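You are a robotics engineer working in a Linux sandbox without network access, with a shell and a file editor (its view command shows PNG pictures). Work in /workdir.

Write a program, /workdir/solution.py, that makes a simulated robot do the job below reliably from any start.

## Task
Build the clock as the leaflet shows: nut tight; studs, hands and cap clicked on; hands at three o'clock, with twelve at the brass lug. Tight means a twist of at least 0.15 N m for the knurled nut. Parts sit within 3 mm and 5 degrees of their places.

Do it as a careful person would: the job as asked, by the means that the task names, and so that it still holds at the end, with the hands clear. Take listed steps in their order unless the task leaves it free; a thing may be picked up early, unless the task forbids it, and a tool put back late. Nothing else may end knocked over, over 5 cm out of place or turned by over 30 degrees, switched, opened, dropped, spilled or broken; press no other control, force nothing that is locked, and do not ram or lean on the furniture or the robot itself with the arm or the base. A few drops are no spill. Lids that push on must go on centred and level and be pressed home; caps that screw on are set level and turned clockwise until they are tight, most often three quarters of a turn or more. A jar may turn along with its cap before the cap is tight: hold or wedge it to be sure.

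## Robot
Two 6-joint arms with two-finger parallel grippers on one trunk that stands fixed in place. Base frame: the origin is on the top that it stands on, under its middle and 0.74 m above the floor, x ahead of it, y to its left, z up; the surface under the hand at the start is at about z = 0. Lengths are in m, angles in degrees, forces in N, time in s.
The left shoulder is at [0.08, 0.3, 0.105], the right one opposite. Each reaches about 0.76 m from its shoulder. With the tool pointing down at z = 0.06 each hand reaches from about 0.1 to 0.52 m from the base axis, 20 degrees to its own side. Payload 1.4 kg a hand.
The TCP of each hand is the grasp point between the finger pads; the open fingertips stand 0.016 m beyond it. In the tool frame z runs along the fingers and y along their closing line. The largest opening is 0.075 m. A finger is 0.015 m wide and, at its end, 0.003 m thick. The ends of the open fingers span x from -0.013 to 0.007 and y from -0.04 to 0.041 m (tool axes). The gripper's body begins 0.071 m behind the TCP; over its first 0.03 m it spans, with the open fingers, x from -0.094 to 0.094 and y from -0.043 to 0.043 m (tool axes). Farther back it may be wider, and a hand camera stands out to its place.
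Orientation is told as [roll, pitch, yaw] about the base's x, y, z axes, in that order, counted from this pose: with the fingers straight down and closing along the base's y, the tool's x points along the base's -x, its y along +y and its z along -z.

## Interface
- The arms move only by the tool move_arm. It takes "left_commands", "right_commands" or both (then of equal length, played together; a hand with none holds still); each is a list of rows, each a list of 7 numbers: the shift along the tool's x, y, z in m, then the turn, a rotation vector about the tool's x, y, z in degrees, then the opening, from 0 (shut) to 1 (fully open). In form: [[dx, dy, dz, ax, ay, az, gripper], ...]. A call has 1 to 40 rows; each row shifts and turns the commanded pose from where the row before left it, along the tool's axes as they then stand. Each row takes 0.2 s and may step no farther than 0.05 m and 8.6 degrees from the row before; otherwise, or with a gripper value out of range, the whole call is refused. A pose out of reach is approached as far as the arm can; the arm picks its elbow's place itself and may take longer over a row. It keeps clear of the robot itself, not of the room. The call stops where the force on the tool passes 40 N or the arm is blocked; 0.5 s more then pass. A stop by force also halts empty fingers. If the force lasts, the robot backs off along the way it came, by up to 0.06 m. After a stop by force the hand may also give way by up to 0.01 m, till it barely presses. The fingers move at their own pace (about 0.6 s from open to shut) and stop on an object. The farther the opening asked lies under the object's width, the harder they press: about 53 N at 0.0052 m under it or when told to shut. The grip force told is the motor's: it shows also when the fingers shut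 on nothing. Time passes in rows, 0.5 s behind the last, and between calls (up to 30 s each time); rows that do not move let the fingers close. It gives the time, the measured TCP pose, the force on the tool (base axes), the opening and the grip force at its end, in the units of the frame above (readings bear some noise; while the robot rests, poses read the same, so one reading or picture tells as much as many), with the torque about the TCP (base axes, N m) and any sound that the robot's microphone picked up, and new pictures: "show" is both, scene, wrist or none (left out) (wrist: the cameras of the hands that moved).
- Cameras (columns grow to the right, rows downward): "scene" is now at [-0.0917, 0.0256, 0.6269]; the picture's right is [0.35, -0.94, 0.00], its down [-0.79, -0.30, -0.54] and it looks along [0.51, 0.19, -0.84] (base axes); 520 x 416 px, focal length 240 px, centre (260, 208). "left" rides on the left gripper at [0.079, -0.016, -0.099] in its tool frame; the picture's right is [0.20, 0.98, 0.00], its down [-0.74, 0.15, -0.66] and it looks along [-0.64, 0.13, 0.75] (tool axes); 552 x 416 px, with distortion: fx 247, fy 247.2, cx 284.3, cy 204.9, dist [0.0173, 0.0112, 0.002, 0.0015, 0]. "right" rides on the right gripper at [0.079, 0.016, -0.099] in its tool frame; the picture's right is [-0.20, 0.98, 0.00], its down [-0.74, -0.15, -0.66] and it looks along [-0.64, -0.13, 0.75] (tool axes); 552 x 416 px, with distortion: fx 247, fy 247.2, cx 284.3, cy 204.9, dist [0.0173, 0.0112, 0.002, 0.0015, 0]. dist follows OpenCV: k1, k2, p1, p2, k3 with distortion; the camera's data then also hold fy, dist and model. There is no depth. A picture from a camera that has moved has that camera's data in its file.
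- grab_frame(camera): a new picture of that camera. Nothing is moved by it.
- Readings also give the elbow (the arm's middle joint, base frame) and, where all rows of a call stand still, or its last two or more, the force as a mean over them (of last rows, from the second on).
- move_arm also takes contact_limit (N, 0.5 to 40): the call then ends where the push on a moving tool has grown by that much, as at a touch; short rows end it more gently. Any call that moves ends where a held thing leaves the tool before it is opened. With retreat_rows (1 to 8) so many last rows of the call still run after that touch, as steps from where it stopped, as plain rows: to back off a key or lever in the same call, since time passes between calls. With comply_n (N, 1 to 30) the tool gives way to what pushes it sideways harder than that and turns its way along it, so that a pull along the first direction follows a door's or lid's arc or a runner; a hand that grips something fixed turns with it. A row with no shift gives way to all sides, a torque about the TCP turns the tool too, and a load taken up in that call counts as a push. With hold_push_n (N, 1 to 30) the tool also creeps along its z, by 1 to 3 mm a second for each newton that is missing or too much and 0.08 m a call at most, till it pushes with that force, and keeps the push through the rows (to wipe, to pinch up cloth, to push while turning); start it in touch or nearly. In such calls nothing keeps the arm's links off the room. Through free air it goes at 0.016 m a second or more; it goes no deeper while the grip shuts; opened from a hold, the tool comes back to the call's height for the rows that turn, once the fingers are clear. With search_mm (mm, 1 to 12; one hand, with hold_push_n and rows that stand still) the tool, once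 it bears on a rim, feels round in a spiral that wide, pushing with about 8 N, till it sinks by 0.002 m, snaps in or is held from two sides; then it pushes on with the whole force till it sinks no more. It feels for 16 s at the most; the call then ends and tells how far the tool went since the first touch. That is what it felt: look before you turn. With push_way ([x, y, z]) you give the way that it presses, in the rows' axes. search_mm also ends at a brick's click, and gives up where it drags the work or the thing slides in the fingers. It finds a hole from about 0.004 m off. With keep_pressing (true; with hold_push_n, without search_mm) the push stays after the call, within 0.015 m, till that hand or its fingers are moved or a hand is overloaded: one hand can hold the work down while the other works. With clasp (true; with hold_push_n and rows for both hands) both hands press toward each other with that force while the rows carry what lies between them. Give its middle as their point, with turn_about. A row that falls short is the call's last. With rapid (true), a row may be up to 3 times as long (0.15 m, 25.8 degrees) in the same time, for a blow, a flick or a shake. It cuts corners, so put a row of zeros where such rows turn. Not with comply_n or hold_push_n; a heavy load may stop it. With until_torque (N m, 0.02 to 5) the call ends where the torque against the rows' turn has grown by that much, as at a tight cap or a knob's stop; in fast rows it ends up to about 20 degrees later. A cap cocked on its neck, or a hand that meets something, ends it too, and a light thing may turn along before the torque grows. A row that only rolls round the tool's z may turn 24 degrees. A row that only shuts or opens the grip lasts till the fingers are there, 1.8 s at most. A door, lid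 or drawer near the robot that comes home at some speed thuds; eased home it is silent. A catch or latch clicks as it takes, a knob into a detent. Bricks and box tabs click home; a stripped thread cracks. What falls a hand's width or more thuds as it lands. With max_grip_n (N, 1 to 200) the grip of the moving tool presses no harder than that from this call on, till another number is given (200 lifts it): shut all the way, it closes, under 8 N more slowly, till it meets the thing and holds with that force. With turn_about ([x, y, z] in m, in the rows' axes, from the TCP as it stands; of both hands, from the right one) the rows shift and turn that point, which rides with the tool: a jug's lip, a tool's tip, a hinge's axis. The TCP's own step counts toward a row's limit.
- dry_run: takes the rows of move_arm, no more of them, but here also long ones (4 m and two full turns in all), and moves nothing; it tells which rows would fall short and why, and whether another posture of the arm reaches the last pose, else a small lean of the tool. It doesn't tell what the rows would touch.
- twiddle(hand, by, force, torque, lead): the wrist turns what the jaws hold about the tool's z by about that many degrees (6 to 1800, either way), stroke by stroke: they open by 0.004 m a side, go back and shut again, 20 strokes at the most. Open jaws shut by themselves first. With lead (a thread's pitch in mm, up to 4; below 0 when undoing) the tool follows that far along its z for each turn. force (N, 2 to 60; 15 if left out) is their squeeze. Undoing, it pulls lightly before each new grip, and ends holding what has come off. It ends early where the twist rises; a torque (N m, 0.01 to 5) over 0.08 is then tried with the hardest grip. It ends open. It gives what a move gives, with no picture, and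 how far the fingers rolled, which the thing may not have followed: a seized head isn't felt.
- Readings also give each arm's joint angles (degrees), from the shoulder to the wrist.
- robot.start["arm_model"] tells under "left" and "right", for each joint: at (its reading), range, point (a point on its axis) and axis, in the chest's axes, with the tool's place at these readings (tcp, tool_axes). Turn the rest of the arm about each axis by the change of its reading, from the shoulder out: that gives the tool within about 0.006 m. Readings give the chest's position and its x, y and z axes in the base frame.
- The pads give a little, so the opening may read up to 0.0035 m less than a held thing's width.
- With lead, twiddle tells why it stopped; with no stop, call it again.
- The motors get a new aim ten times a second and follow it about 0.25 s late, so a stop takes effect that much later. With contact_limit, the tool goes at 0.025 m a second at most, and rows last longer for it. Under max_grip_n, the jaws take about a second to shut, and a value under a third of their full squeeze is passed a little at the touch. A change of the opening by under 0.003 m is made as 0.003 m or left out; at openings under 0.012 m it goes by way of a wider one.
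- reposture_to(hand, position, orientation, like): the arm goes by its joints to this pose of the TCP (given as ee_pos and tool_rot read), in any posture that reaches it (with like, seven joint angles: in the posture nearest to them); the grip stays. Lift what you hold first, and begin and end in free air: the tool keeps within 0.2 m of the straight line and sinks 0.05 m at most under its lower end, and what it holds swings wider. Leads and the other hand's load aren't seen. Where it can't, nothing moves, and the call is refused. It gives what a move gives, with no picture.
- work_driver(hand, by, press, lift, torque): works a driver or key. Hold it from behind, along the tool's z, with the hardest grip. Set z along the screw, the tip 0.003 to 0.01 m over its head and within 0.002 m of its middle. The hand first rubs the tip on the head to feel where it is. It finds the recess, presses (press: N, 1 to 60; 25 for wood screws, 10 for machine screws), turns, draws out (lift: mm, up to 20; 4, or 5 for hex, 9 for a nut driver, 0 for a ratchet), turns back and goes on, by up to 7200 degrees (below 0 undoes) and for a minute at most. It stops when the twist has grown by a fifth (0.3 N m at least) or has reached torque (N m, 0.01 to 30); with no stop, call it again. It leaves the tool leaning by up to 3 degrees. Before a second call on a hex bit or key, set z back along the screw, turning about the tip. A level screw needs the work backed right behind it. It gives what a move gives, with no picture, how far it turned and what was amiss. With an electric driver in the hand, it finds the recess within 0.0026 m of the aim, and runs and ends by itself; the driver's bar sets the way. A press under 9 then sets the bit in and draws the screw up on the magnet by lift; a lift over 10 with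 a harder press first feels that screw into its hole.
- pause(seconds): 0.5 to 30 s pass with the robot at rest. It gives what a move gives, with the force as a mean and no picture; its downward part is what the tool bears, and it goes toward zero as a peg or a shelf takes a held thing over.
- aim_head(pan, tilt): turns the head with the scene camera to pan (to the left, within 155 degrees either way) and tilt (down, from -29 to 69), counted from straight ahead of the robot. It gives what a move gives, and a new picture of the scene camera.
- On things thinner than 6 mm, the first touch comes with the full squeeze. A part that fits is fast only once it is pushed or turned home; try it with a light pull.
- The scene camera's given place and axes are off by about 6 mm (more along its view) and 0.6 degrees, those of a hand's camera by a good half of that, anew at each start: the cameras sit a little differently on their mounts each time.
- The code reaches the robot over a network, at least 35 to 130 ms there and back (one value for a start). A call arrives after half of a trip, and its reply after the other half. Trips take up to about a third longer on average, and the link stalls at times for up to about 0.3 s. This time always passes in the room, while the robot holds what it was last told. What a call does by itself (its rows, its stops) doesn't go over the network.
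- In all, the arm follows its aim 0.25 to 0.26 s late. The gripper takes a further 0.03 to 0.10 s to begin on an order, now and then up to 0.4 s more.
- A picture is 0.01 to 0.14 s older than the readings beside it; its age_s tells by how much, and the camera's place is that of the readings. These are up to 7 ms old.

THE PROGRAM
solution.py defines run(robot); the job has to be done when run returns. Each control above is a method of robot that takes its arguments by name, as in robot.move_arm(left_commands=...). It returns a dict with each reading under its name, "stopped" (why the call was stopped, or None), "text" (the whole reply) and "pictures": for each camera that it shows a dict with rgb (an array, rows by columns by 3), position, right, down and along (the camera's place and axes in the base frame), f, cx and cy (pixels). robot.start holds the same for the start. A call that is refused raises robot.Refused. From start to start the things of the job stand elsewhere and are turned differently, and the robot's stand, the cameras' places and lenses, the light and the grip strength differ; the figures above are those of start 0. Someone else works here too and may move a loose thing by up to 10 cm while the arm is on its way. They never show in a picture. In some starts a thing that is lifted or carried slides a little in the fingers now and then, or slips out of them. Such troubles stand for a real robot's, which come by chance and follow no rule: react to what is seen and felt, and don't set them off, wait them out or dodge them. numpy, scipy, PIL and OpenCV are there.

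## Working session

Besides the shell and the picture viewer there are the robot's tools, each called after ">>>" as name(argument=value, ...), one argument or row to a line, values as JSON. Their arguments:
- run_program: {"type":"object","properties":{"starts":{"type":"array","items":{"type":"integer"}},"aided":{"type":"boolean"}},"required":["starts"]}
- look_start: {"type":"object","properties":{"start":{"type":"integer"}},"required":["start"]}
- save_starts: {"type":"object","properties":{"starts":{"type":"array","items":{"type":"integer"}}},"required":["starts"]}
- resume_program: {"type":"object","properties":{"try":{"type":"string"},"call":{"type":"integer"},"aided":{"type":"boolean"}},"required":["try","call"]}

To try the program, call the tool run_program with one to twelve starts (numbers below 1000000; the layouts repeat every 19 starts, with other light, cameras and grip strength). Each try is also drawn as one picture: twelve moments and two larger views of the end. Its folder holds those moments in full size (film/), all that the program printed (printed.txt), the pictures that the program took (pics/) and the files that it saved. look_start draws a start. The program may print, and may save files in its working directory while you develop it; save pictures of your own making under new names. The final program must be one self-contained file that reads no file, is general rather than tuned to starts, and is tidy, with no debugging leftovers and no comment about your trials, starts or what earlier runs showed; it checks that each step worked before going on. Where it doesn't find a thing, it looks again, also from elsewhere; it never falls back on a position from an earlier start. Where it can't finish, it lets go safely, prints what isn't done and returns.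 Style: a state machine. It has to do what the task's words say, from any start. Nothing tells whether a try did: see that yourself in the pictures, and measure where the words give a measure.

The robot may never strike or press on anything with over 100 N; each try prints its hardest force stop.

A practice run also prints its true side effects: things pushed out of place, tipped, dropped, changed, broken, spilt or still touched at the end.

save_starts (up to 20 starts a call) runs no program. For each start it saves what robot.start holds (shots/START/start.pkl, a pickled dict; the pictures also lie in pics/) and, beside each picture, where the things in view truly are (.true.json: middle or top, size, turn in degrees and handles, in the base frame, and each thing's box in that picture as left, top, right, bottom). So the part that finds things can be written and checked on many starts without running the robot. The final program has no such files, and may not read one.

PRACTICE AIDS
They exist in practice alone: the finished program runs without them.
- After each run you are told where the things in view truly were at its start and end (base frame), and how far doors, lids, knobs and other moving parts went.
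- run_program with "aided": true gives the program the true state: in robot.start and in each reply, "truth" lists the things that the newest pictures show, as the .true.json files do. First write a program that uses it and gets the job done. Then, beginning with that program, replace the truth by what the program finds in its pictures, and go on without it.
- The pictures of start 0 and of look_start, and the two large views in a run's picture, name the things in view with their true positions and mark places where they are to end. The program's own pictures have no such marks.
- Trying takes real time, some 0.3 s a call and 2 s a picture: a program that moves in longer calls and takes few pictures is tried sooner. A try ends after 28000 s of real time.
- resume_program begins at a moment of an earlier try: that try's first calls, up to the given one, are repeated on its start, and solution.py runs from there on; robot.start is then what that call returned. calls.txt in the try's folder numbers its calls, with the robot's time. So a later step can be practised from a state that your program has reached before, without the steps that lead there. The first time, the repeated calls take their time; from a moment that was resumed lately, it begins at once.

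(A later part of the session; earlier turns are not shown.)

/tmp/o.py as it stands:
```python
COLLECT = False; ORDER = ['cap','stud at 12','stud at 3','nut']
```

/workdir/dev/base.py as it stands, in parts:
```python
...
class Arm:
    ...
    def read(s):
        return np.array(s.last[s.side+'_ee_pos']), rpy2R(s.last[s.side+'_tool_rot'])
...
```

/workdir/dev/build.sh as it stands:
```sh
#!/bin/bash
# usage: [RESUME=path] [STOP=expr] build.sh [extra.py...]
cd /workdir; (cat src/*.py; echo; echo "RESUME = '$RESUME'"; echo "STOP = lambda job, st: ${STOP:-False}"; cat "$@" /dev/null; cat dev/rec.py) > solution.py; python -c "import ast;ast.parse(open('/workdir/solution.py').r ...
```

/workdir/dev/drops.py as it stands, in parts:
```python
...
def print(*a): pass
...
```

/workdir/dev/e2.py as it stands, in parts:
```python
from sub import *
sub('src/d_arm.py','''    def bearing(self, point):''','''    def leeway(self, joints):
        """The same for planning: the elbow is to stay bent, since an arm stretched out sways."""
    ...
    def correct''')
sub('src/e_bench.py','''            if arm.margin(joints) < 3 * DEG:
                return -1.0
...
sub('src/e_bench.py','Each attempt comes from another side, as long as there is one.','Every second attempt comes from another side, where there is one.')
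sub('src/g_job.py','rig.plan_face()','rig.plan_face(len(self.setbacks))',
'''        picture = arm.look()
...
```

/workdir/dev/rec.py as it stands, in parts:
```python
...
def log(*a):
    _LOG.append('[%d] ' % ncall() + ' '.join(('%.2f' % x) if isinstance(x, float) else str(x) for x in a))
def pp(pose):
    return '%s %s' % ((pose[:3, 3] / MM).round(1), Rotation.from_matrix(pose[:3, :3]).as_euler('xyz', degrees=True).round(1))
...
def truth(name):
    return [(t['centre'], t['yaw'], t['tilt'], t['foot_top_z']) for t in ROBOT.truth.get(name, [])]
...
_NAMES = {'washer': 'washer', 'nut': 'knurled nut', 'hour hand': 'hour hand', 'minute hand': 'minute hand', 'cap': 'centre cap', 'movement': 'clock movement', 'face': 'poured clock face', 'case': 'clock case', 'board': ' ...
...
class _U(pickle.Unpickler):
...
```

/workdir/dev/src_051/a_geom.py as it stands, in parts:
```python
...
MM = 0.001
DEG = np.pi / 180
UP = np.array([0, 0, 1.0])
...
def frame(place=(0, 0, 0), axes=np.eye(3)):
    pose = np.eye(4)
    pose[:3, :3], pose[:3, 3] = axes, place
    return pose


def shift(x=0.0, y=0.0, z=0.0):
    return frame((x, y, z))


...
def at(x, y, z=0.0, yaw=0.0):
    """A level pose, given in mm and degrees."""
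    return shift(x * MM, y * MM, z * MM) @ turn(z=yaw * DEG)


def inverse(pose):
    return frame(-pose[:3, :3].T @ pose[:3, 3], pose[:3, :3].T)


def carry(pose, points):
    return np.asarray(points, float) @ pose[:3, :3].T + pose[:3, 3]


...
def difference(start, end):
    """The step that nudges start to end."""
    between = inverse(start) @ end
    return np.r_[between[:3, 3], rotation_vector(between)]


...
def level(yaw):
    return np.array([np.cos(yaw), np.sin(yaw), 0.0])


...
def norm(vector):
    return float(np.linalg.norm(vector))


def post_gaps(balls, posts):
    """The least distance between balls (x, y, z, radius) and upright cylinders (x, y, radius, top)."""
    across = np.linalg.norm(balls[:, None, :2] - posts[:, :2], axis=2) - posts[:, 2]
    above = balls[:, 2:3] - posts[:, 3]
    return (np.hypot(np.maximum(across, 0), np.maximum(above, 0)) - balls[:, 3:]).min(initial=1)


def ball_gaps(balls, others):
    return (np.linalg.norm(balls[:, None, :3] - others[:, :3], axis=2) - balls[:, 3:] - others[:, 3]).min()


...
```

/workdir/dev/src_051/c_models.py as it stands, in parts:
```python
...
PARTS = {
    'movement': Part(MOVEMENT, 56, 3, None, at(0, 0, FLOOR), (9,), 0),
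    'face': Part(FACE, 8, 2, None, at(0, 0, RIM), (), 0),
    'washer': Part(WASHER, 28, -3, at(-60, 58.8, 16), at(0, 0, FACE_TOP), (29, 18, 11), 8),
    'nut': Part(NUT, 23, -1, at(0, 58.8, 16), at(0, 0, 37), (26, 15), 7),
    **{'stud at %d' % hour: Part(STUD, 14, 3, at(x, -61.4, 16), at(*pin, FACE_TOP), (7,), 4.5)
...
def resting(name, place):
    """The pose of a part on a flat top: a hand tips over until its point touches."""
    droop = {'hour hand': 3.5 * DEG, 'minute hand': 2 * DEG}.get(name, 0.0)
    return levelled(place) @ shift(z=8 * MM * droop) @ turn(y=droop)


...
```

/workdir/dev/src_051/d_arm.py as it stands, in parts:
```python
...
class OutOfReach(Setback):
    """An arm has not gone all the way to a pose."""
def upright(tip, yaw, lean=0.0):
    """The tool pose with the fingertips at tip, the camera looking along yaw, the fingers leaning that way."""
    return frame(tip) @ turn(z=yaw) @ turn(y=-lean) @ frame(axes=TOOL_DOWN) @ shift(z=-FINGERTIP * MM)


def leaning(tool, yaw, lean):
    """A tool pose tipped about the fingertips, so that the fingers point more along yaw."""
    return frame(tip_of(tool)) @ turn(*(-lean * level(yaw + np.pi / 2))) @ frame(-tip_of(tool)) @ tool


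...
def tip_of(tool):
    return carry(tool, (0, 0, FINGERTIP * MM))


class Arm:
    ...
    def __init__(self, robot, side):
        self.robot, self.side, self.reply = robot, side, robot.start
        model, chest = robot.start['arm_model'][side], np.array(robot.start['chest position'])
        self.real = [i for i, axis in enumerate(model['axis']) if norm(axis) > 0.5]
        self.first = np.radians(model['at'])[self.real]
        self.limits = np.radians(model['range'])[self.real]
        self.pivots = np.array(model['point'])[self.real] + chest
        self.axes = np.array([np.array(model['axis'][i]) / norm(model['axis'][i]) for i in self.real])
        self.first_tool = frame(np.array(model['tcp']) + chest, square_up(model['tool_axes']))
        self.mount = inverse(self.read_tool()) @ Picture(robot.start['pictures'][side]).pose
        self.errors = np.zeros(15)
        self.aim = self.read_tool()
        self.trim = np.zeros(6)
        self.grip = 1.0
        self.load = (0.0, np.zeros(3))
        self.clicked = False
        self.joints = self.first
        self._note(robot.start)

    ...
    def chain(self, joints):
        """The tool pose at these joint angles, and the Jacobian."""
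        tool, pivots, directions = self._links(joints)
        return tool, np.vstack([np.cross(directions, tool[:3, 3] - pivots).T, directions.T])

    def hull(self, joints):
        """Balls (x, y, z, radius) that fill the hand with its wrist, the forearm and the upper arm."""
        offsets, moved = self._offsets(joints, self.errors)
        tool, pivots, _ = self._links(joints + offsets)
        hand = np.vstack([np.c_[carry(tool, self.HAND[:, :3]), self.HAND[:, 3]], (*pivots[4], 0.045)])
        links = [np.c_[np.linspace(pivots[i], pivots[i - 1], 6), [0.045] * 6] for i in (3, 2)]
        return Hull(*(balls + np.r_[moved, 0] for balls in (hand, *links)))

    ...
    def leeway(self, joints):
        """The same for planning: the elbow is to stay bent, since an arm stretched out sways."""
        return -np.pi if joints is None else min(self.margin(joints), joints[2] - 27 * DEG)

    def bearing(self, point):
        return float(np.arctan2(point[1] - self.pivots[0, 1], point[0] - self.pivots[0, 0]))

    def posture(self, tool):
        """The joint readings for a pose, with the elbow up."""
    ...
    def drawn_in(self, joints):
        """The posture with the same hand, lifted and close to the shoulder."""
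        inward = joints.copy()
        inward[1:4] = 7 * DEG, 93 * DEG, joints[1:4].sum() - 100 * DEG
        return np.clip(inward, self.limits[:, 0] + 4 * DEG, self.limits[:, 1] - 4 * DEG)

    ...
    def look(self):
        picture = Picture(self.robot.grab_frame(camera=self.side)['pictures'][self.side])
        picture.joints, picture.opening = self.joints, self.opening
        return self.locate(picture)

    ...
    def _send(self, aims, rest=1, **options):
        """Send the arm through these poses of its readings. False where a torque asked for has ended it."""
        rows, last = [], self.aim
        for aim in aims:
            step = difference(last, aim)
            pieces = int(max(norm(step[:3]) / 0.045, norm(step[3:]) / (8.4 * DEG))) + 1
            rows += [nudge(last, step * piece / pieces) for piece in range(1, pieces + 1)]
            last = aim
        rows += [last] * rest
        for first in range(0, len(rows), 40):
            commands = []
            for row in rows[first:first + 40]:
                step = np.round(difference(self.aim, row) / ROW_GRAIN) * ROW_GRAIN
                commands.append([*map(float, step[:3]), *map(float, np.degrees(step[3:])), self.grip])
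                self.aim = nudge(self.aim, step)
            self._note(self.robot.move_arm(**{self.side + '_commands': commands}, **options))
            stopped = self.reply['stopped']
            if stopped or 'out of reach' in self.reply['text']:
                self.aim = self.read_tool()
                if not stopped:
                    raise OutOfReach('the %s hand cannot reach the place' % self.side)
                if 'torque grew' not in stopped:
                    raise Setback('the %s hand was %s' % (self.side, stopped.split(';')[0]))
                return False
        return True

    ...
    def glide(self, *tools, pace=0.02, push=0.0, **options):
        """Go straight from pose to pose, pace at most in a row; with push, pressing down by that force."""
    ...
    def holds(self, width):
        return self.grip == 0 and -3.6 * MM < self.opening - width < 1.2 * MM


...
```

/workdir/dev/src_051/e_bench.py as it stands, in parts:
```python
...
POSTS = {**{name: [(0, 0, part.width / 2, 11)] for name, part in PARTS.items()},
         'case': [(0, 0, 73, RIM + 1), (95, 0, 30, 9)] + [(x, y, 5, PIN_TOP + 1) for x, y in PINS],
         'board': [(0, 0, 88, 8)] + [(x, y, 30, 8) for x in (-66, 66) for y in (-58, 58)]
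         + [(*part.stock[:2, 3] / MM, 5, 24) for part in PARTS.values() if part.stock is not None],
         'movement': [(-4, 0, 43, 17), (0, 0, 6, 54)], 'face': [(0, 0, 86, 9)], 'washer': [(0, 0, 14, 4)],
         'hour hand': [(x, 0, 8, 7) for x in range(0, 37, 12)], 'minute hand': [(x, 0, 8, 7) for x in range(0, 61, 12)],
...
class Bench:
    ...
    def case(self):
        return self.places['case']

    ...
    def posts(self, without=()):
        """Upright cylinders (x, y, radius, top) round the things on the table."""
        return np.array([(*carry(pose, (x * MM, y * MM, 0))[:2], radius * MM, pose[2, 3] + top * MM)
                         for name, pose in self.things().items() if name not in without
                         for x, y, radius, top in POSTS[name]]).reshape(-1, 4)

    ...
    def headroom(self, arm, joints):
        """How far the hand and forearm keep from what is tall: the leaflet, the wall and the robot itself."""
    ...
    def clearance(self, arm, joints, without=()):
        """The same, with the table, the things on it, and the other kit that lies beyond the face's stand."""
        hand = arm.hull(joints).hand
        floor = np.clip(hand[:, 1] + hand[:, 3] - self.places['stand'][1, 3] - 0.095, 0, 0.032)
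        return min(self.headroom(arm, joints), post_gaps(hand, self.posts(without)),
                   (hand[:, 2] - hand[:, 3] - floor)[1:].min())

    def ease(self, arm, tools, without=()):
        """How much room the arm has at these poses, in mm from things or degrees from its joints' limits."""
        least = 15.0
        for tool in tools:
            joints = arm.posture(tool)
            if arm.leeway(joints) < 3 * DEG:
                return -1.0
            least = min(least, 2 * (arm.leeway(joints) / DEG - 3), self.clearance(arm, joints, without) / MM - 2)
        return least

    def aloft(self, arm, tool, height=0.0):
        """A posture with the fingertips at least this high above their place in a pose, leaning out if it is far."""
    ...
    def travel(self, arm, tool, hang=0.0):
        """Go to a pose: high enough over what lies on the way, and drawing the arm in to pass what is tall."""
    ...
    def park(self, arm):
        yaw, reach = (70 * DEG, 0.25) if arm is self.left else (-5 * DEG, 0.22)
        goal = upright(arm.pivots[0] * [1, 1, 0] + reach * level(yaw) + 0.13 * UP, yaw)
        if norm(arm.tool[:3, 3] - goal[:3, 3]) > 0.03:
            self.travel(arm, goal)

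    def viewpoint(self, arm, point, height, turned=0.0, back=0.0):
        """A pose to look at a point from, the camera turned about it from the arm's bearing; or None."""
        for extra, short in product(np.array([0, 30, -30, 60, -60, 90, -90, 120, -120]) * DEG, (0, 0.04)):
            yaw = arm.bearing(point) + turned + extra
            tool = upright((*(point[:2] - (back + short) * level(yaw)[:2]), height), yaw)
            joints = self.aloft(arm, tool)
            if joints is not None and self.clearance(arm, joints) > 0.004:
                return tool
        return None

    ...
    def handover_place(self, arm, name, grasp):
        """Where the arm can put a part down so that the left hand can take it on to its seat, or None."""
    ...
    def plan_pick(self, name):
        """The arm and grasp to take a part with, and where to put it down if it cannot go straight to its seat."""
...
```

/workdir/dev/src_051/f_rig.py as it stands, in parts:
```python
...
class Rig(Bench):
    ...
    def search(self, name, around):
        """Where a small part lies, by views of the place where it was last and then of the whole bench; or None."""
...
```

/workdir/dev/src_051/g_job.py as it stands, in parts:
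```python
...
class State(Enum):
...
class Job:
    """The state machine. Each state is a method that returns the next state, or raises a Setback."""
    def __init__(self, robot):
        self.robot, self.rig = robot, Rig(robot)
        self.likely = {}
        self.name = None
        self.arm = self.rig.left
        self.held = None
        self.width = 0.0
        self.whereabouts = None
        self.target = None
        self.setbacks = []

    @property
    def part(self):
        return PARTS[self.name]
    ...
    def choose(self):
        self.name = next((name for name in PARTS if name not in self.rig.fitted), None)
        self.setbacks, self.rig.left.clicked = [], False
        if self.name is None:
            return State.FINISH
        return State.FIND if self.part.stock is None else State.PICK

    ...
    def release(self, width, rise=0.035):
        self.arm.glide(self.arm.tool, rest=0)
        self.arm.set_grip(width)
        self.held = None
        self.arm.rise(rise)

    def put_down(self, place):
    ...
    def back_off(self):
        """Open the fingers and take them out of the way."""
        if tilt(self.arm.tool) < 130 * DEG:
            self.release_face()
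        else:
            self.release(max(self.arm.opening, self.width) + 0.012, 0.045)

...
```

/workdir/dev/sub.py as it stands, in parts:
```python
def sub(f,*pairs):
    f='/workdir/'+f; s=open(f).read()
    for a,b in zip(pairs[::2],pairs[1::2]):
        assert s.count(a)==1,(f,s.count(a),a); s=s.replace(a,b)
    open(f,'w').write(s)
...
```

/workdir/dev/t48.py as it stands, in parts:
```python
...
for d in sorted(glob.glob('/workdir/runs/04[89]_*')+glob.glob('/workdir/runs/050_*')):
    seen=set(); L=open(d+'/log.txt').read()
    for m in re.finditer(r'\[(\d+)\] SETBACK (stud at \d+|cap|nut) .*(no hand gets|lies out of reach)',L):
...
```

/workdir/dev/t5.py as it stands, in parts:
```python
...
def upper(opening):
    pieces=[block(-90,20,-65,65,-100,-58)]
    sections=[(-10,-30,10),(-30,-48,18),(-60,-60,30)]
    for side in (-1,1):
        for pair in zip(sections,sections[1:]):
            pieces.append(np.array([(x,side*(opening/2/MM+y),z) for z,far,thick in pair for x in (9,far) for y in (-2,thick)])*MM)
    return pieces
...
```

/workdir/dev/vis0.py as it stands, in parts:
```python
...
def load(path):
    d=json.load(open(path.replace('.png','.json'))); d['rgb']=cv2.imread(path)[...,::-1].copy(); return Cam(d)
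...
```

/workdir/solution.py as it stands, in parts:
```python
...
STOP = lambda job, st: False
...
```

```bash
cd /workdir && cat > dev/dry.py <<'EOF'

def _dry(self):
    rig = self.rig; rng = np.random.default_rng(1); out = []
    rig.park(rig.right); rig.park(rig.left)
    for arm in (rig.left, rig.right):
        n = 0; sgn = 1 if arm is rig.left else -1
        while n < 170:
            a, r = rng.uniform(-120, 30) * DEG * sgn, rng.uniform(0.07, 0.2)
            p = arm.pivots[0] * [1, 1, 0] + r * level(a)
            if n % 3 == 2: p = np.array([rng.uniform(0.03, 0.16), rng.uniform(-0.16, 0.16), 0])
            tool = upright(p + rng.choice([0.002, 0.037]) * UP, arm.bearing(p) + rng.uniform(-110, 110) * DEG, rng.choice([0, 0, 10, -10, 20, -20, 28]) * DEG)
            j = arm.posture(tool)
            if arm.leeway(j) < 3 * DEG: continue
            h = rig.headroom(arm, j)
            if not -0.01 < h < 0.06: continue
            n += 1
            aims = [arm.aim] + [arm.chain(q)[0] for q in (*np.linspace(arm.joints, arm.drawn_in(j) * [1, 0, 0, 0, 1, 1] + arm.joints * [0, 1, 1, 1, 0, 0], 8)[1:], )]
            up = rig.aloft(arm, tool, 0.08)
            if up is not None: aims.append(arm.chain(up)[0])
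            aims.append(arm.chain(j)[0])
            rows = [[*map(float, d[:3]), *map(float, np.degrees(d[3:])), 0.43] for d in (difference(a, b) for a, b in zip(aims, aims[1:]))]
            try: t = self.robot._r.dry_run(**{arm.side + '_commands': rows})['text']
            except Exception as e: t = 'REFUSED ' + str(e)
            out.append((arm.side, j, tool, h, len(rows), t))
    pickle.dump(out, open('dry.pkl', 'wb'))
    return State.END
Job.examine = _dry
EOF
RESUME=/workdir/runs/052_start118/ck_591_EXAMINE.pkl dev/build.sh dev/dry.py && echo ok; sed -n '589,592p' runs/052_start118/calls.txt
```

```text
ok
589 816.2 s move_arm
590 817.5 s move_arm
591 818.7 s move_arm
592 824.1 s move_arm
```

>>> resume_program(
  try="052_start118",
  call=591,
  aided=true,
)

```text
start 118: the program ran to its end; ended at 843 s after 341 calls; force stops 0; side effects: none; picture: runs/053_start118/film.png
truly, at the start (base frame, m): clock movement middle [0.384, -0.111, 0.027], turned -22.0 degrees; poured clock face middle [0.326, 0.346, 0.034], turned -90.0 degrees; washer middle [0.261, -0.038, 0.018], turned -119.0 degrees; knurled nut middle [0.231, -0.091, 0.019], turned -119.0 degrees; hour stud middle [0.095, -0.09, 0.022], turned -119.0 degrees; hour hand middle [0.222, -0.025, 0.019], turned -119.0 degrees; minute hand middle [0.147, -0.078, 0.019], turned -29.0 degrees; drying puck middle [0.326, 0.346, 0.015], turned -110.0 degrees; clock case middle [0.357, 0.15, 0.021], turned -90.0 degrees; long frame rail middle [0.332, 0.505, 0.011], turned 0.0 degrees; clock leaflet middle [0.623, 0.175, 0.133], turned -74.0 degrees; short frame rail middle [0.332, 0.554, 0.011], turned 0.0 degrees; long frame rail middle [0.332, 0.603, 0.011],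 turned 0.0 degrees; peg board middle [0.18, -0.062, 0.01], turned -119.0 degrees; short frame rail middle [0.332, 0.652, 0.011], turned 0.0 degrees
truly, at the end (base frame, m): poured clock face middle [0.336, 0.153, 0.03], turned -91.0 degrees; hour hand middle [0.336, 0.136, 0.048], turned -92.0 degrees; minute hand middle [0.166, 0.15, 0.002], turned -39.0 degrees; long frame rail middle [0.332, 0.505, 0.011], turned 0.0 degrees; short frame rail middle [0.332, 0.554, 0.011], turned 0.0 degrees; long frame rail middle [0.332, 0.603, 0.011], turned 0.0 degrees; short frame rail middle [0.332, 0.652, 0.011], turned 0.0 degrees; drying puck middle [0.326, 0.346, 0.015], turned -110.0 degrees; peg board middle [0.18, -0.062, 0.01], turned -119.0 degrees; back board middle [0.332, 0.83, 0.016], turned -90.0 degrees; clock case middle [0.356, 0.152, 0.021], turned -91.0 degrees
Not fitted: minute hand, cap.
What went wrong: .
```

```bash
cd /workdir && python - <<'EOF'
import pickle,collections,re,numpy as np
o=pickle.load(open('runs/053_start118/dry.pkl','rb'))
c=collections.Counter(re.sub(r'-?\d+\.?\d*','#',t[-1])[:260] for t in o)
for k,v in c.most_common(12): print(v,repr(k))
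print(o[0][-1])
EOF
```

```text
254 'every row is in reach'
13 "right hand would fall short: row # (row #: the arm would meet the robot's body; short by # m and # degrees; no clear posture reaches the last pose from here; it does with the tool turned by [#, #, #] degrees about the base axes)"
12 "right hand would fall short: row # (row #: the arm would meet the robot's body; short by # m and # degrees; no clear posture reaches the last pose from here)"
11 "left hand would fall short: row # (row #: the arm would meet the robot's body; short by # m and # degrees; no clear posture reaches the last pose from here; it does with the tool turned by [#, #, #] degrees about the base axes)"
6 "left hand would fall short: row # (row #: the arm would meet the robot's body; short by # m and # degrees; no clear posture reaches the last pose from here)"
6 "right hand would fall short: row #, #, # (row #: the arm would meet the robot's body; short by # m and # degrees; another posture of the arm reaches the last pose)"
4 "left hand would fall short: row #, #, # (row #: the arm would meet the robot's body; short by # m and # degrees; another posture of the arm reaches the last pose)"
4 "left hand would fall short: row #, # (row #: the arm would meet the robot's body; short by # m and # degrees; no clear posture reaches the last pose from here; it does with the tool turned by [#, #, #] degrees about the base axes)"
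4 "right hand would fall short: row #, #, # (row #: the arm would meet the robot's body; short by # m and # degrees; no clear posture reaches the last pose from here)"
4 "right hand would fall short: row #, #, #, # (row #: the arm would meet the robot's body; short by # m and # degrees; no clear posture reaches the last pose from here)"
3 "left hand would fall short: row #, #, # (row #: the arm would meet the robot's body; short by # m and # degrees; no clear posture reaches the last pose from here)"
3 "left hand would fall short: row #, #, #, # (row #: the arm would meet the robot's body; short by # m and # degrees; another posture of the arm reaches the last pose)"
every row is in reach
```

```bash
cd /workdir && cat > /tmp/an.py <<'EOF'
import pickle,re,numpy as np,glob
exec(''.join(open(f).read() for f in sorted(glob.glob('/workdir/src/*.py')))+"\nRESUME='';STOP=None\n"+open('/workdir/dev/rec.py').read())
class R: 
    Refused=Exception
ROBOT=R(); ROBOT.truth={}
def load(p): return _U(open(p,'rb')).load()[0]
EOF
cat > /tmp/an2.py <<'EOF'
exec(open('/tmp/an.py').read())
job=load('/workdir/runs/052_start118/ck_591_PICK.pkl'); rig=job.rig
o=pickle.load(open('/workdir/runs/053_start118/dry.pkl','rb'))
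rows=[]
for side,j,tool,h,n,t in o:
    arm=getattr(rig,side); hand,fore,upper=arm.hull(j); mov=np.vstack([hand,fore[:4]])
    g=[post_gaps(mov,np.array([(0,0,.05,1)])),post_gaps(mov,np.array([(*arm.pivots[0,:2],.065,.15)])),ball_gaps(hand,upper[1:]),post_gaps(np.vstack([fore,upper]),np.array([(0,0,.05,1)]))]
    m=re.search(r'fall short: row ([\d, ]+) \(',t); bad=[int(x) for x in m.group(1).split(',')] if m else []
    sh=re.search(r'short by ([\d.]+) m',t)
    rows.append((side,np.array(g)/MM,bad,n,tip_of(tool)/MM,sh and sh.group(1),'body' in t))
for k,nm in ((0,'trunk'),(1,'base'),(2,'upper')):
    sel=[r for r in rows if np.argmin(r[1][:3])==k or (k==1 and r[1][1]<60 and r[1][0]>60)]
    print(nm)
    for lo in range(-10,60,5):
        s=[r for r in sel if lo<=r[1][k]<lo+5]
        print('  ',lo,len(s),'last bad',sum(r[3] in r[2] for r in s),'only path bad',sum(bool(r[2]) and r[3] not in r[2] for r in s))
for r in rows:
    if r[2] and min(r[1][:3])>15: print(r[0],r[1].round(),r[2],r[3],r[4].round(),r[5],r[6])
place=resting('minute hand',at(107,207,0,53)); rig.places['minute hand']=place
arm,g,ho=rig.plan_pick('minute hand'); tool=place@g; print(arm.side,pp(tool),ho is not None)
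for dz in (0,.035,.06):
    j=arm.posture(shift(z=dz)@tool); hand,fore,upper=arm.hull(j); mov=np.vstack([hand,fore[:4]])
    print(np.degrees(j),post_gaps(mov,np.array([(0,0,.05,1)])),post_gaps(mov,np.array([(*arm.pivots[0,:2],.065,.15)])),ball_gaps(hand,upper[1:]))
EOF
python /tmp/an2.py
```

```text
trunk
   -10 10 last bad 1 only path bad 0
   -5 16 last bad 2 only path bad 0
   0 9 last bad 3 only path bad 1
   5 14 last bad 0 only path bad 0
   10 10 last bad 2 only path bad 0
   15 13 last bad 3 only path bad 0
   20 14 last bad 2 only path bad 1
   25 8 last bad 2 only path bad 0
   30 11 last bad 4 only path bad 0
   35 13 last bad 3 only path bad 0
   40 6 last bad 0 only path bad 0
   45 4 last bad 0 only path bad 0
   50 6 last bad 0 only path bad 0
   55 3 last bad 1 only path bad 0
base
   -10 11 last bad 8 only path bad 0
   -5 21 last bad 9 only path bad 0
   0 26 last bad 12 only path bad 1
   5 20 last bad 11 only path bad 0
   10 15 last bad 6 only path bad 0
   15 13 last bad 3 only path bad 0
   20 19 last bad 5 only path bad 0
   25 14 last bad 5 only path bad 0
   30 15 last bad 0 only path bad 0
   35 9 last bad 1 only path bad 0
   40 7 last bad 0 only path bad 0
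   45 6 last bad 0 only path bad 0
   50 7 last bad 0 only path bad 0
   55 9 last bad 0 only path bad 0
upper
   -10 3 last bad 1 only path bad 0
   -5 0 last bad 0 only path bad 0
   0 4 last bad 3 only path bad 0
   5 2 last bad 1 only path bad 0
   10 1 last bad 1 only path bad 0
   15 0 last bad 0 only path bad 0
   20 2 last bad 1 only path bad 0
   25 1 last bad 0 only path bad 0
   30 2 last bad 0 only path bad 0
   35 2 last bad 0 only path bad 0
   40 1 last bad 0 only path bad 0
   45 3 last bad 0 only path bad 0
   50 0 last bad 0 only path bad 0
   55 1 last bad 0 only path bad 0
left [200.  21.  24. 159.] [9] 9 [171. 351.  37.] 0.015 True
left [18. 28. 43. 48.] [7, 8, 9] 9 [ 79. 181.  37.] 0.043 True
left [113.  19.  37. 129.] [9] 9 [ 85. 178.   2.] 0.059 True
left [38. 36. 48. 75.] [8, 9] 9 [ 37. 160.  37.] 0.144 True
left [ 92.  18.  25. 175.] [9] 9 [ 94. 188.   2.] 0.061 True
left [39. 69. 79. 71.] [7, 8, 9] 9 [ -3. 133.  37.] 0.099 True
left [ 74.  26.  37. 101.] [6, 7, 8, 9] 9 [ -3. 185.  37.] 0.062 True
left [18. 22. 40. 38.] [6, 7, 8, 9] 9 [-10. 145.  37.] 0.003 True
left [123.  19.  25. 217.] [9] 9 [123. 201.  37.] 0.014 True
left [ 86.  25.  32. 116.] [9] 9 [119. 181.   2.] 0.02 True
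left [28. 28. 47. 52.] [9] 9 [ 13. 186.  37.] 0.025 True
left [36. 53. 53. 36.] [6, 7, 8, 9] 9 [ -2. 140.   2.] 0.011 True
right [ 86.  23.  26. 105.] [9] 9 [  28. -169.   37.] 0.012 True
right [25. 61. 57. 61.] [7, 8, 9] 9 [   6. -142.    2.] 0.04 True
right [32. 33. 35. 71.] [7, 8, 9] 9 [  63. -165.   37.] 0.03 True
right [ 77.  29.  24. 128.] [6, 7, 8, 9] 9 [   8. -177.    2.] 0.084 True
right [32. 41. 44. 50.] [9] 9 [ 155. -202.    2.] 0.02 True
right [119.  21.  25. 147.] [9] 9 [  79. -185.   37.] 0.02 True
right [40. 69. 67. 55.] [6, 7, 8, 9] 9 [  53. -124.   37.] 0.007 True
right [40. 28. 42. 71.] [6, 7, 8, 9] 9 [  25. -172.   37.] 0.007 True
right [26. 42. 48. 37.] [9] 9 [  -0. -176.    2.] 0.016 True
right [25. 42. 44. 69.] [7] 9 [  11. -164.   37.] 0.004 True
right [65. 24. 29. 87.] [9] 9 [  60. -171.    2.] 0.056 True
right [27. 33. 32. 68.] [7, 8, 9] 9 [ -15. -166.    2.] 0.042 True
right [56. 58. 58. 64.] [6, 7, 8, 9] 9 [  42. -153.   37.] 0.024 True
right [20. 55. 52. 55.] [7, 8, 9] 9 [  37. -146.    2.] 0.061 True
right [18. 58. 57. 53.] [7, 8, 9] 9 [  12. -137.    2.] 0.036 True
right [31. 34. 38. 67.] [7, 8, 9] 9 [  76. -160.   37.] 0.061 True
right [70. 24. 29. 97.] [9] 9 [  43. -171.   37.] 0.018 True
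right [32. 47. 49. 68.] [7, 8, 9] 9 [  41. -145.   37.] 0.033 True
left [107.3 207.5  16.8] [180.   2.  53.] True
[ 78.09 -29.48 151.07  57.23  88.88 -47.49] 0.0710913028626595 0.004361797718874967 0.016492658310916418
[ 78.09 -31.83 143.97  66.69  88.88 -47.49] 0.07109134018052521 0.006235337937416607 0.02411892508229345
[ 78.09 -32.46 138.54  72.74  88.88 -47.49] 0.0710913712426427 0.014901605642985545 0.0276893041437591
```

```bash
cd /workdir && for r in $(ls runs | cut -c1-3 | sort -u | awk '$1>=26 && $1<=46'); do grep -H "SETBACK" runs/${r}_*/log.txt 2>/dev/null | grep "where it lay\|been moved\|cannot reach" | sed 's/runs\///; s/\/log.txt//' | cut -c1-110; done | awk '{ $2=""; print }' | sort | head -70
```

```text
026_start3:[166]  washer the left hand cannot reach the place
026_start6:[114]  face the left hand cannot reach the place
027_start10:[199]  washer the washer is not where it lay
027_start10:[212]  washer the washer is not where it lay
027_start10:[225]  washer the washer is not where it lay
027_start8:[148]  washer the washer is not where it lay
027_start8:[648]  cap the cap is not where it lay
027_start8:[672]  cap the cap is not where it lay
027_start8:[699]  cap the cap is not where it lay
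027_start9:[339]  stud at 3 the stud at 3 is not where it lay
027_start9:[562]  cap the cap is not where it lay
027_start9:[588]  cap the cap is not where it lay
028_start14:[49]  movement the movement is not where it lay
028_start1:[593]  cap the cap is not where it lay
028_start5:[96]  face the face is not where it lay
032_start36:[497]  stud at 9 the stud at 9 is not where it lay
034_start20:[731]  hour hand the hour hand has been moved
034_start29:[543]  stud at 9 the stud at 9 is not where it lay
034_start31:[101]  face the face is not where it lay
034_start31:[112]  face the face is not where it lay
034_start31:[123]  face the face is not where it lay
034_start31:[134]  face the face is not where it lay
034_start31:[145]  face the face is not where it lay
034_start31:[156]  face the face is not where it lay
034_start31:[167]  face the face is not where it lay
034_start33:[30]  movement the movement is not where it lay
034_start33:[41]  movement the movement is not where it lay
034_start33:[52]  movement the movement is not where it lay
034_start33:[63]  movement the movement is not where it lay
034_start33:[74]  movement the movement is not where it lay
034_start38:[51]  movement the movement is not where it lay
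036_start31:[152]  face the face is not where it lay
036_start31:[171]  face the face is not where it lay
036_start31:[190]  face the face is not where it lay
036_start31:[209]  face the face is not where it lay
036_start31:[228]  face the face is not where it lay
036_start31:[247]  face the face is not where it lay
036_start31:[266]  face the face is not where it lay
037_start40:[334]  stud at 12 the left hand cannot reach the place
037_start43:[48]  movement the movement is not where it lay
037_start44:[1053]  movement the movement has been moved
037_start45:[54]  movement the movement is not where it lay
038_start44:[51]  movement the movement is not where it lay
038_start51:[340]  stud at 12 the left hand cannot reach the place
038_start52:[52]  movement the movement is not where it lay
038_start55:[136]  washer the washer is not where it lay
038_start57:[30]  movement the movement is not where it lay
038_start58:[318]  stud at 12 the left hand cannot reach the place
041_start55:[411]  stud at 3 the left hand cannot reach the place
041_start55:[425]  stud at 3 the left hand cannot reach the place
042_start62:[303]  hour hand the hour hand is not where it lay
042_start62:[316]  hour hand the hour hand is not where it lay
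042_start62:[328]  hour hand the hour hand is not where it lay
042_start62:[341]  hour hand the hour hand is not where it lay
042_start62:[353]  hour hand the hour hand is not where it lay
042_start62:[387]  hour hand the hour hand is not where it lay
042_start66:[335]  hour hand the hour hand is not where it lay
042_start66:[349]  hour hand the hour hand is not where it lay
042_start66:[363]  hour hand the hour hand is not where it lay
044_start74:[53]  movement the movement is not where it lay
046_start71:[548]  stud at 9 the stud at 9 is not where it lay
```

```bash
cd /workdir && for x in "032_start36 497" "034_start29 543" "046_start71 548" "038_start55 136" "027_start9 339" "034_start20 731"; do set -- $x; echo "--- $x"; grep -B9 -A2 "^\[$2\] SETBACK" runs/$1/log.txt | grep -v "touch\|settle\|travel" | cut -c1-200; done
```

```text
--- 032_start36 497
[491] put right tip [179.1 119.2   7.4] F [0.8, 2.0, 3.0] T [-0.03, 0.05, -0.03] open 12.4 60.30
[494] ===== PICK stud at 9 t=721
[497] see stud at 9 0.01 37 [-0.  0. -0. -0. -0. -0.] T<[155. 183.   6.] -75.0 0 [ 0. 11.]>
[497] SETBACK stud at 9 the stud at 9 is not where it lay
[497] ===== RECOVER stud at 9 t=734
[497] recover left tip [181.4 120.9  37. ] F [-0.1, 0.9, 0.1] T [-0.01, -0.01, 0.02] open 29.8 0.00
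--- 034_start29 543
[537] put right tip [245.9 -34.4   5.1] F [0.0, -1.0, 4.9] T [-0.01, 0.03, -0.01] open 12.5 52.00
[540] ===== PICK stud at 9 t=844
[543] see stud at 9 0.02 35 [ 0.01 -0.1   0.    0.    0.   -0.  ] T<[237.  32.   6.] -50.0 0 [ 0. 11.]>
[543] SETBACK stud at 9 the stud at 9 is not where it lay
[543] ===== RECOVER stud at 9 t=855
[543] recover left tip [246.4 -34.4  39.9] F [0.2, -0.1, 0.7] T [0.01, 0.01, 0.0] open 30.0 0.00
--- 046_start71 548
[542] put right tip [195.8 114.8   5.9] F [0.8, 1.7, 3.0] T [0.02, 0.02, 0.02] open 12.9 45.70
[545] ===== PICK stud at 9 t=814
[548] see stud at 9 0.01 36 [-0.06 -0.1  -0.    0.   -0.    0.  ] T<[210. 191.   6.] -59.0 0 [ 0. 11.]>
[548] SETBACK stud at 9 the stud at 9 is not where it lay
[548] ===== RECOVER stud at 9 t=827
[548] recover left tip [196.4 115.5  39.1] F [0.0, -0.4, -0.3] T [0.02, 0.0, -0.03] open 30.0 0.10
--- 038_start55 136
[135]   ground off 1.47
[136] see washer 0.28 75 [-1.27 -6.77 -0.01 -0.    0.    0.04] T<[317. -99.  18.] -88.0 41 [ 8. 29.]>
[136] SETBACK washer the washer is not where it lay
[136] ===== RECOVER washer t=240
[136] recover left tip [ 309.9 -105.2   11.1] F [0.9, -1.9, 3.6] T [-0.02, 0.0, 0.01] open 44.0 0.20
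--- 027_start9 339
[332] ===== PICK stud at 3 t=566
[334] board 0.87 288 [ 0.92 -0.18  3.12 -0.25 -0.39 -0.07]
[334] see stud at 3 1.00 39 [-1.07 -0.11 -0.04  0.   -0.   -0.03] T<[300. -22.  22.] -86.0 0 [16. 27.]>
[339]   ground off 3.15
[339] see stud at 3 0.52 50 [-1.17 -2.28 -0.03  0.   -0.   -0.05] T<[300. -22.  22.] -86.0 0 [16. 27.]>
[339] SETBACK stud at 3 the stud at 3 is not where it lay
[339] ===== RECOVER stud at 3 t=575
[339] recover left tip [301.5 -24.   13.5] F [0.2, 0.1, 0.0] T [0.0, 0.04, 0.03] open 29.7 0.00
--- 034_start20 731
[724]   push 18 [-0.48 -1.06 -1.5 ] [2.1, 0.1, 17.5] True
[727] ===== INSPECT stud at 9 t=986
[729] clock 0.79 [-1.49 -0.92 -0.45  0.41  0.6  -0.26] T<[358. 151.  21.] -91.0 0 [ 0. 41.]>
[729] inspect stud at 9 0.71 0.60 [ 1.91 -0.2   0.01  0.    0.    0.31] T<[339. 215.  40.] 57.0 0 [34. 45.]>
[729] ===== CHOOSE stud at 9 t=987
[729] ===== PICK hour hand t=987
[731] board 0.99 258 [-0.18 -3.36  2.28  0.07 -0.22 -0.04]
[731] see hour hand 1.00 79 [ -1.74   0.42   0.05  -0.    -0.   -14.28] T<[313.  -6.  19.] -98.0 0 [16. 22.]>
[731] SETBACK hour hand the hour hand has been moved
[731] ===== RECOVER hour hand t=992
[731] recover left tip [313.6  12.3  52. ] F [0.3, 0.5, 0.2] T [-0.03, 0.02, 0.02] open 32.4 0.00
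```

```bash
cd /workdir && cat > /tmp/fix.py <<'EOF'
import sys; sys.path.insert(0,'/workdir/dev')
from sub import *
sub('src/d_arm.py',
'''        self.clicked = False
''','''        self.clicked = False
        self.declined = []
''',
'''    def bearing(self, point):
''','''    def has_declined(self, tool):
        """Whether the robot, which keeps clear of its own body, has fallen short of a pose much like this one."""
        steps = (difference(tool, each) for each in self.declined)
        return any(norm(step[:3]) < 0.03 and norm(step[3:]) < 35 * DEG for step in steps)

    def bearing(self, point):
''',
'''                if not stopped:
                    raise OutOfReach(''','''                if not stopped:
                    self.declined.append(last)
                    raise OutOfReach(''')
sub('src/e_bench.py',
'''            if arm.leeway(joints) < 3 * DEG:
''','''            if arm.leeway(joints) < 3 * DEG or arm.has_declined(tool):
''',
'''            if joints is not None and self.clearance(arm, joints) > 0.004:
                return tool
''','''            if joints is not None and self.clearance(arm, joints) > 0.004 and not arm.has_declined(tool):
                return tool
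''')
sub('src/g_job.py',
'''        self.setbacks, self.rig.left.clicked = [], False
''','''        self.setbacks = []
        for arm in (self.rig.left, self.rig.right):
            arm.clicked, arm.declined = False, []
''')
EOF
python /tmp/fix.py && cat > dev/shove.py <<'EOF'

_DONE, _SHOVED, _RNG = [], set(), np.random.default_rng()
def _tname(self): return _NAMES.get(self.name, 'hour stud')
def _choose(self):
    if 'movement' not in self.rig.places: self.rig.places['movement'] = self.likely['movement'][0]
    self.name = next((n for n in ORDER if n not in _DONE), None); self.setbacks = []
    self.rig.left.declined, self.rig.right.declined = [], []
    _DONE.append(self.name)
    return State.FINISH if self.name is None else State.PICK
def _dump(self):
    rig, arm = self.rig, self.arm
    p = rig.case[:3, 3] + (0, 0, 0.05)
    rig.travel(arm, upright(p, arm.bearing(p))); arm.glide(upright(p - (0, 0, 0.022), arm.bearing(p))); self.release(0.04, 0.04)
def _set_on(self):
    rig, arm = self.rig, self.arm
    if self.name in _SHOVED:
        arm.look(); t = min(ROBOT.truth[_tname(self)], key=lambda t: norm(np.array(t['centre']) - tip_of(arm.tool)))
        log('RESULT', self.name, 'tilt', t['tilt'], 'setbacks', len(self.setbacks), self.setbacks); _dump(self); return State.CHOOSE
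    self.target = rig.handover_place(arm, self.name, inverse(self.held))
    if self.target is None: _dump(self); return State.CHOOSE
    return State.HAND_OVER
_hand_over = Job.hand_over
def _shove(self):
    if self.name in _SHOVED: return _hand_over(self)
    _SHOVED.add(self.name)
    rig, arm = self.rig, self.arm
    outline = np.vstack([s.corners for s in PARTS[self.name].model]); options = []
    for _ in range(80):
        moved = frame(_RNG.uniform(0.05, 0.1) * level(_RNG.uniform(-np.pi, np.pi))) @ self.target
        pts = carry(moved, outline)
        if post_gaps(np.c_[pts, np.zeros(len(pts))], np.vstack([rig.posts([self.name]), (0, 0, 0.055, 1)])) < 0.008: continue
        if ((abs(pts[:, 0] - 0.052) < 0.045) & (abs(abs(pts[:, 1]) - 0.3) < 0.107)).any(): continue
        for lean in (0, 10, 20, 28, -10):
            tool = moved @ inverse(self.held); tool = leaning(tool, arm.bearing(tip_of(tool)), lean * DEG)
            if rig.ease(arm, [tool, shift(z=.03) @ tool], [self.name]) > 1 and rig.headroom(arm, arm.posture(tool)) > 0.02:
                options.append((min(norm(moved[:2, 3] - (0.08, 0.3)), norm(moved[:2, 3])), tool)); break
    tool = (min(options, key=lambda o: o[0]) if _RNG.uniform() < 0.7 else options[0])[1]
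    self.put_down(shift(z=0.003) @ tool @ self.held)
    log('SHOVED', self.name, pp(self.target), '->', pp(tool @ self.held))
    self.whereabouts = self.target[:3, 3]; rig.places[self.name] = resting(self.name, self.target)
    return State.EXAMINE
def print(*a): pass
Job.choose, Job.set_on, Job.hand_over = _choose, _set_on, _shove
def _give_up(self):
    log('RESULT', self.name, 'FAILED', self.setbacks)
    if self.held is not None and self.arm.holds(self.width) and self.arm is self.rig.left: _dump(self)
    else: self.back_off()
    if self.name in self.rig.places:
        self.rig.places['x' + self.name] = self.rig.places.pop(self.name); POSTS['x' + self.name] = [(0, 0, 12, 15)]
    return State.CHOOSE
Job.give_up = _give_up
EOF
echo "ORDER = ['minute hand', 'hour hand', 'cap', 'stud at 9', 'nut', 'washer']" > /tmp/o.py; dev/build.sh /tmp/o.py dev/shove.py && echo ok
```

```text
ok
```

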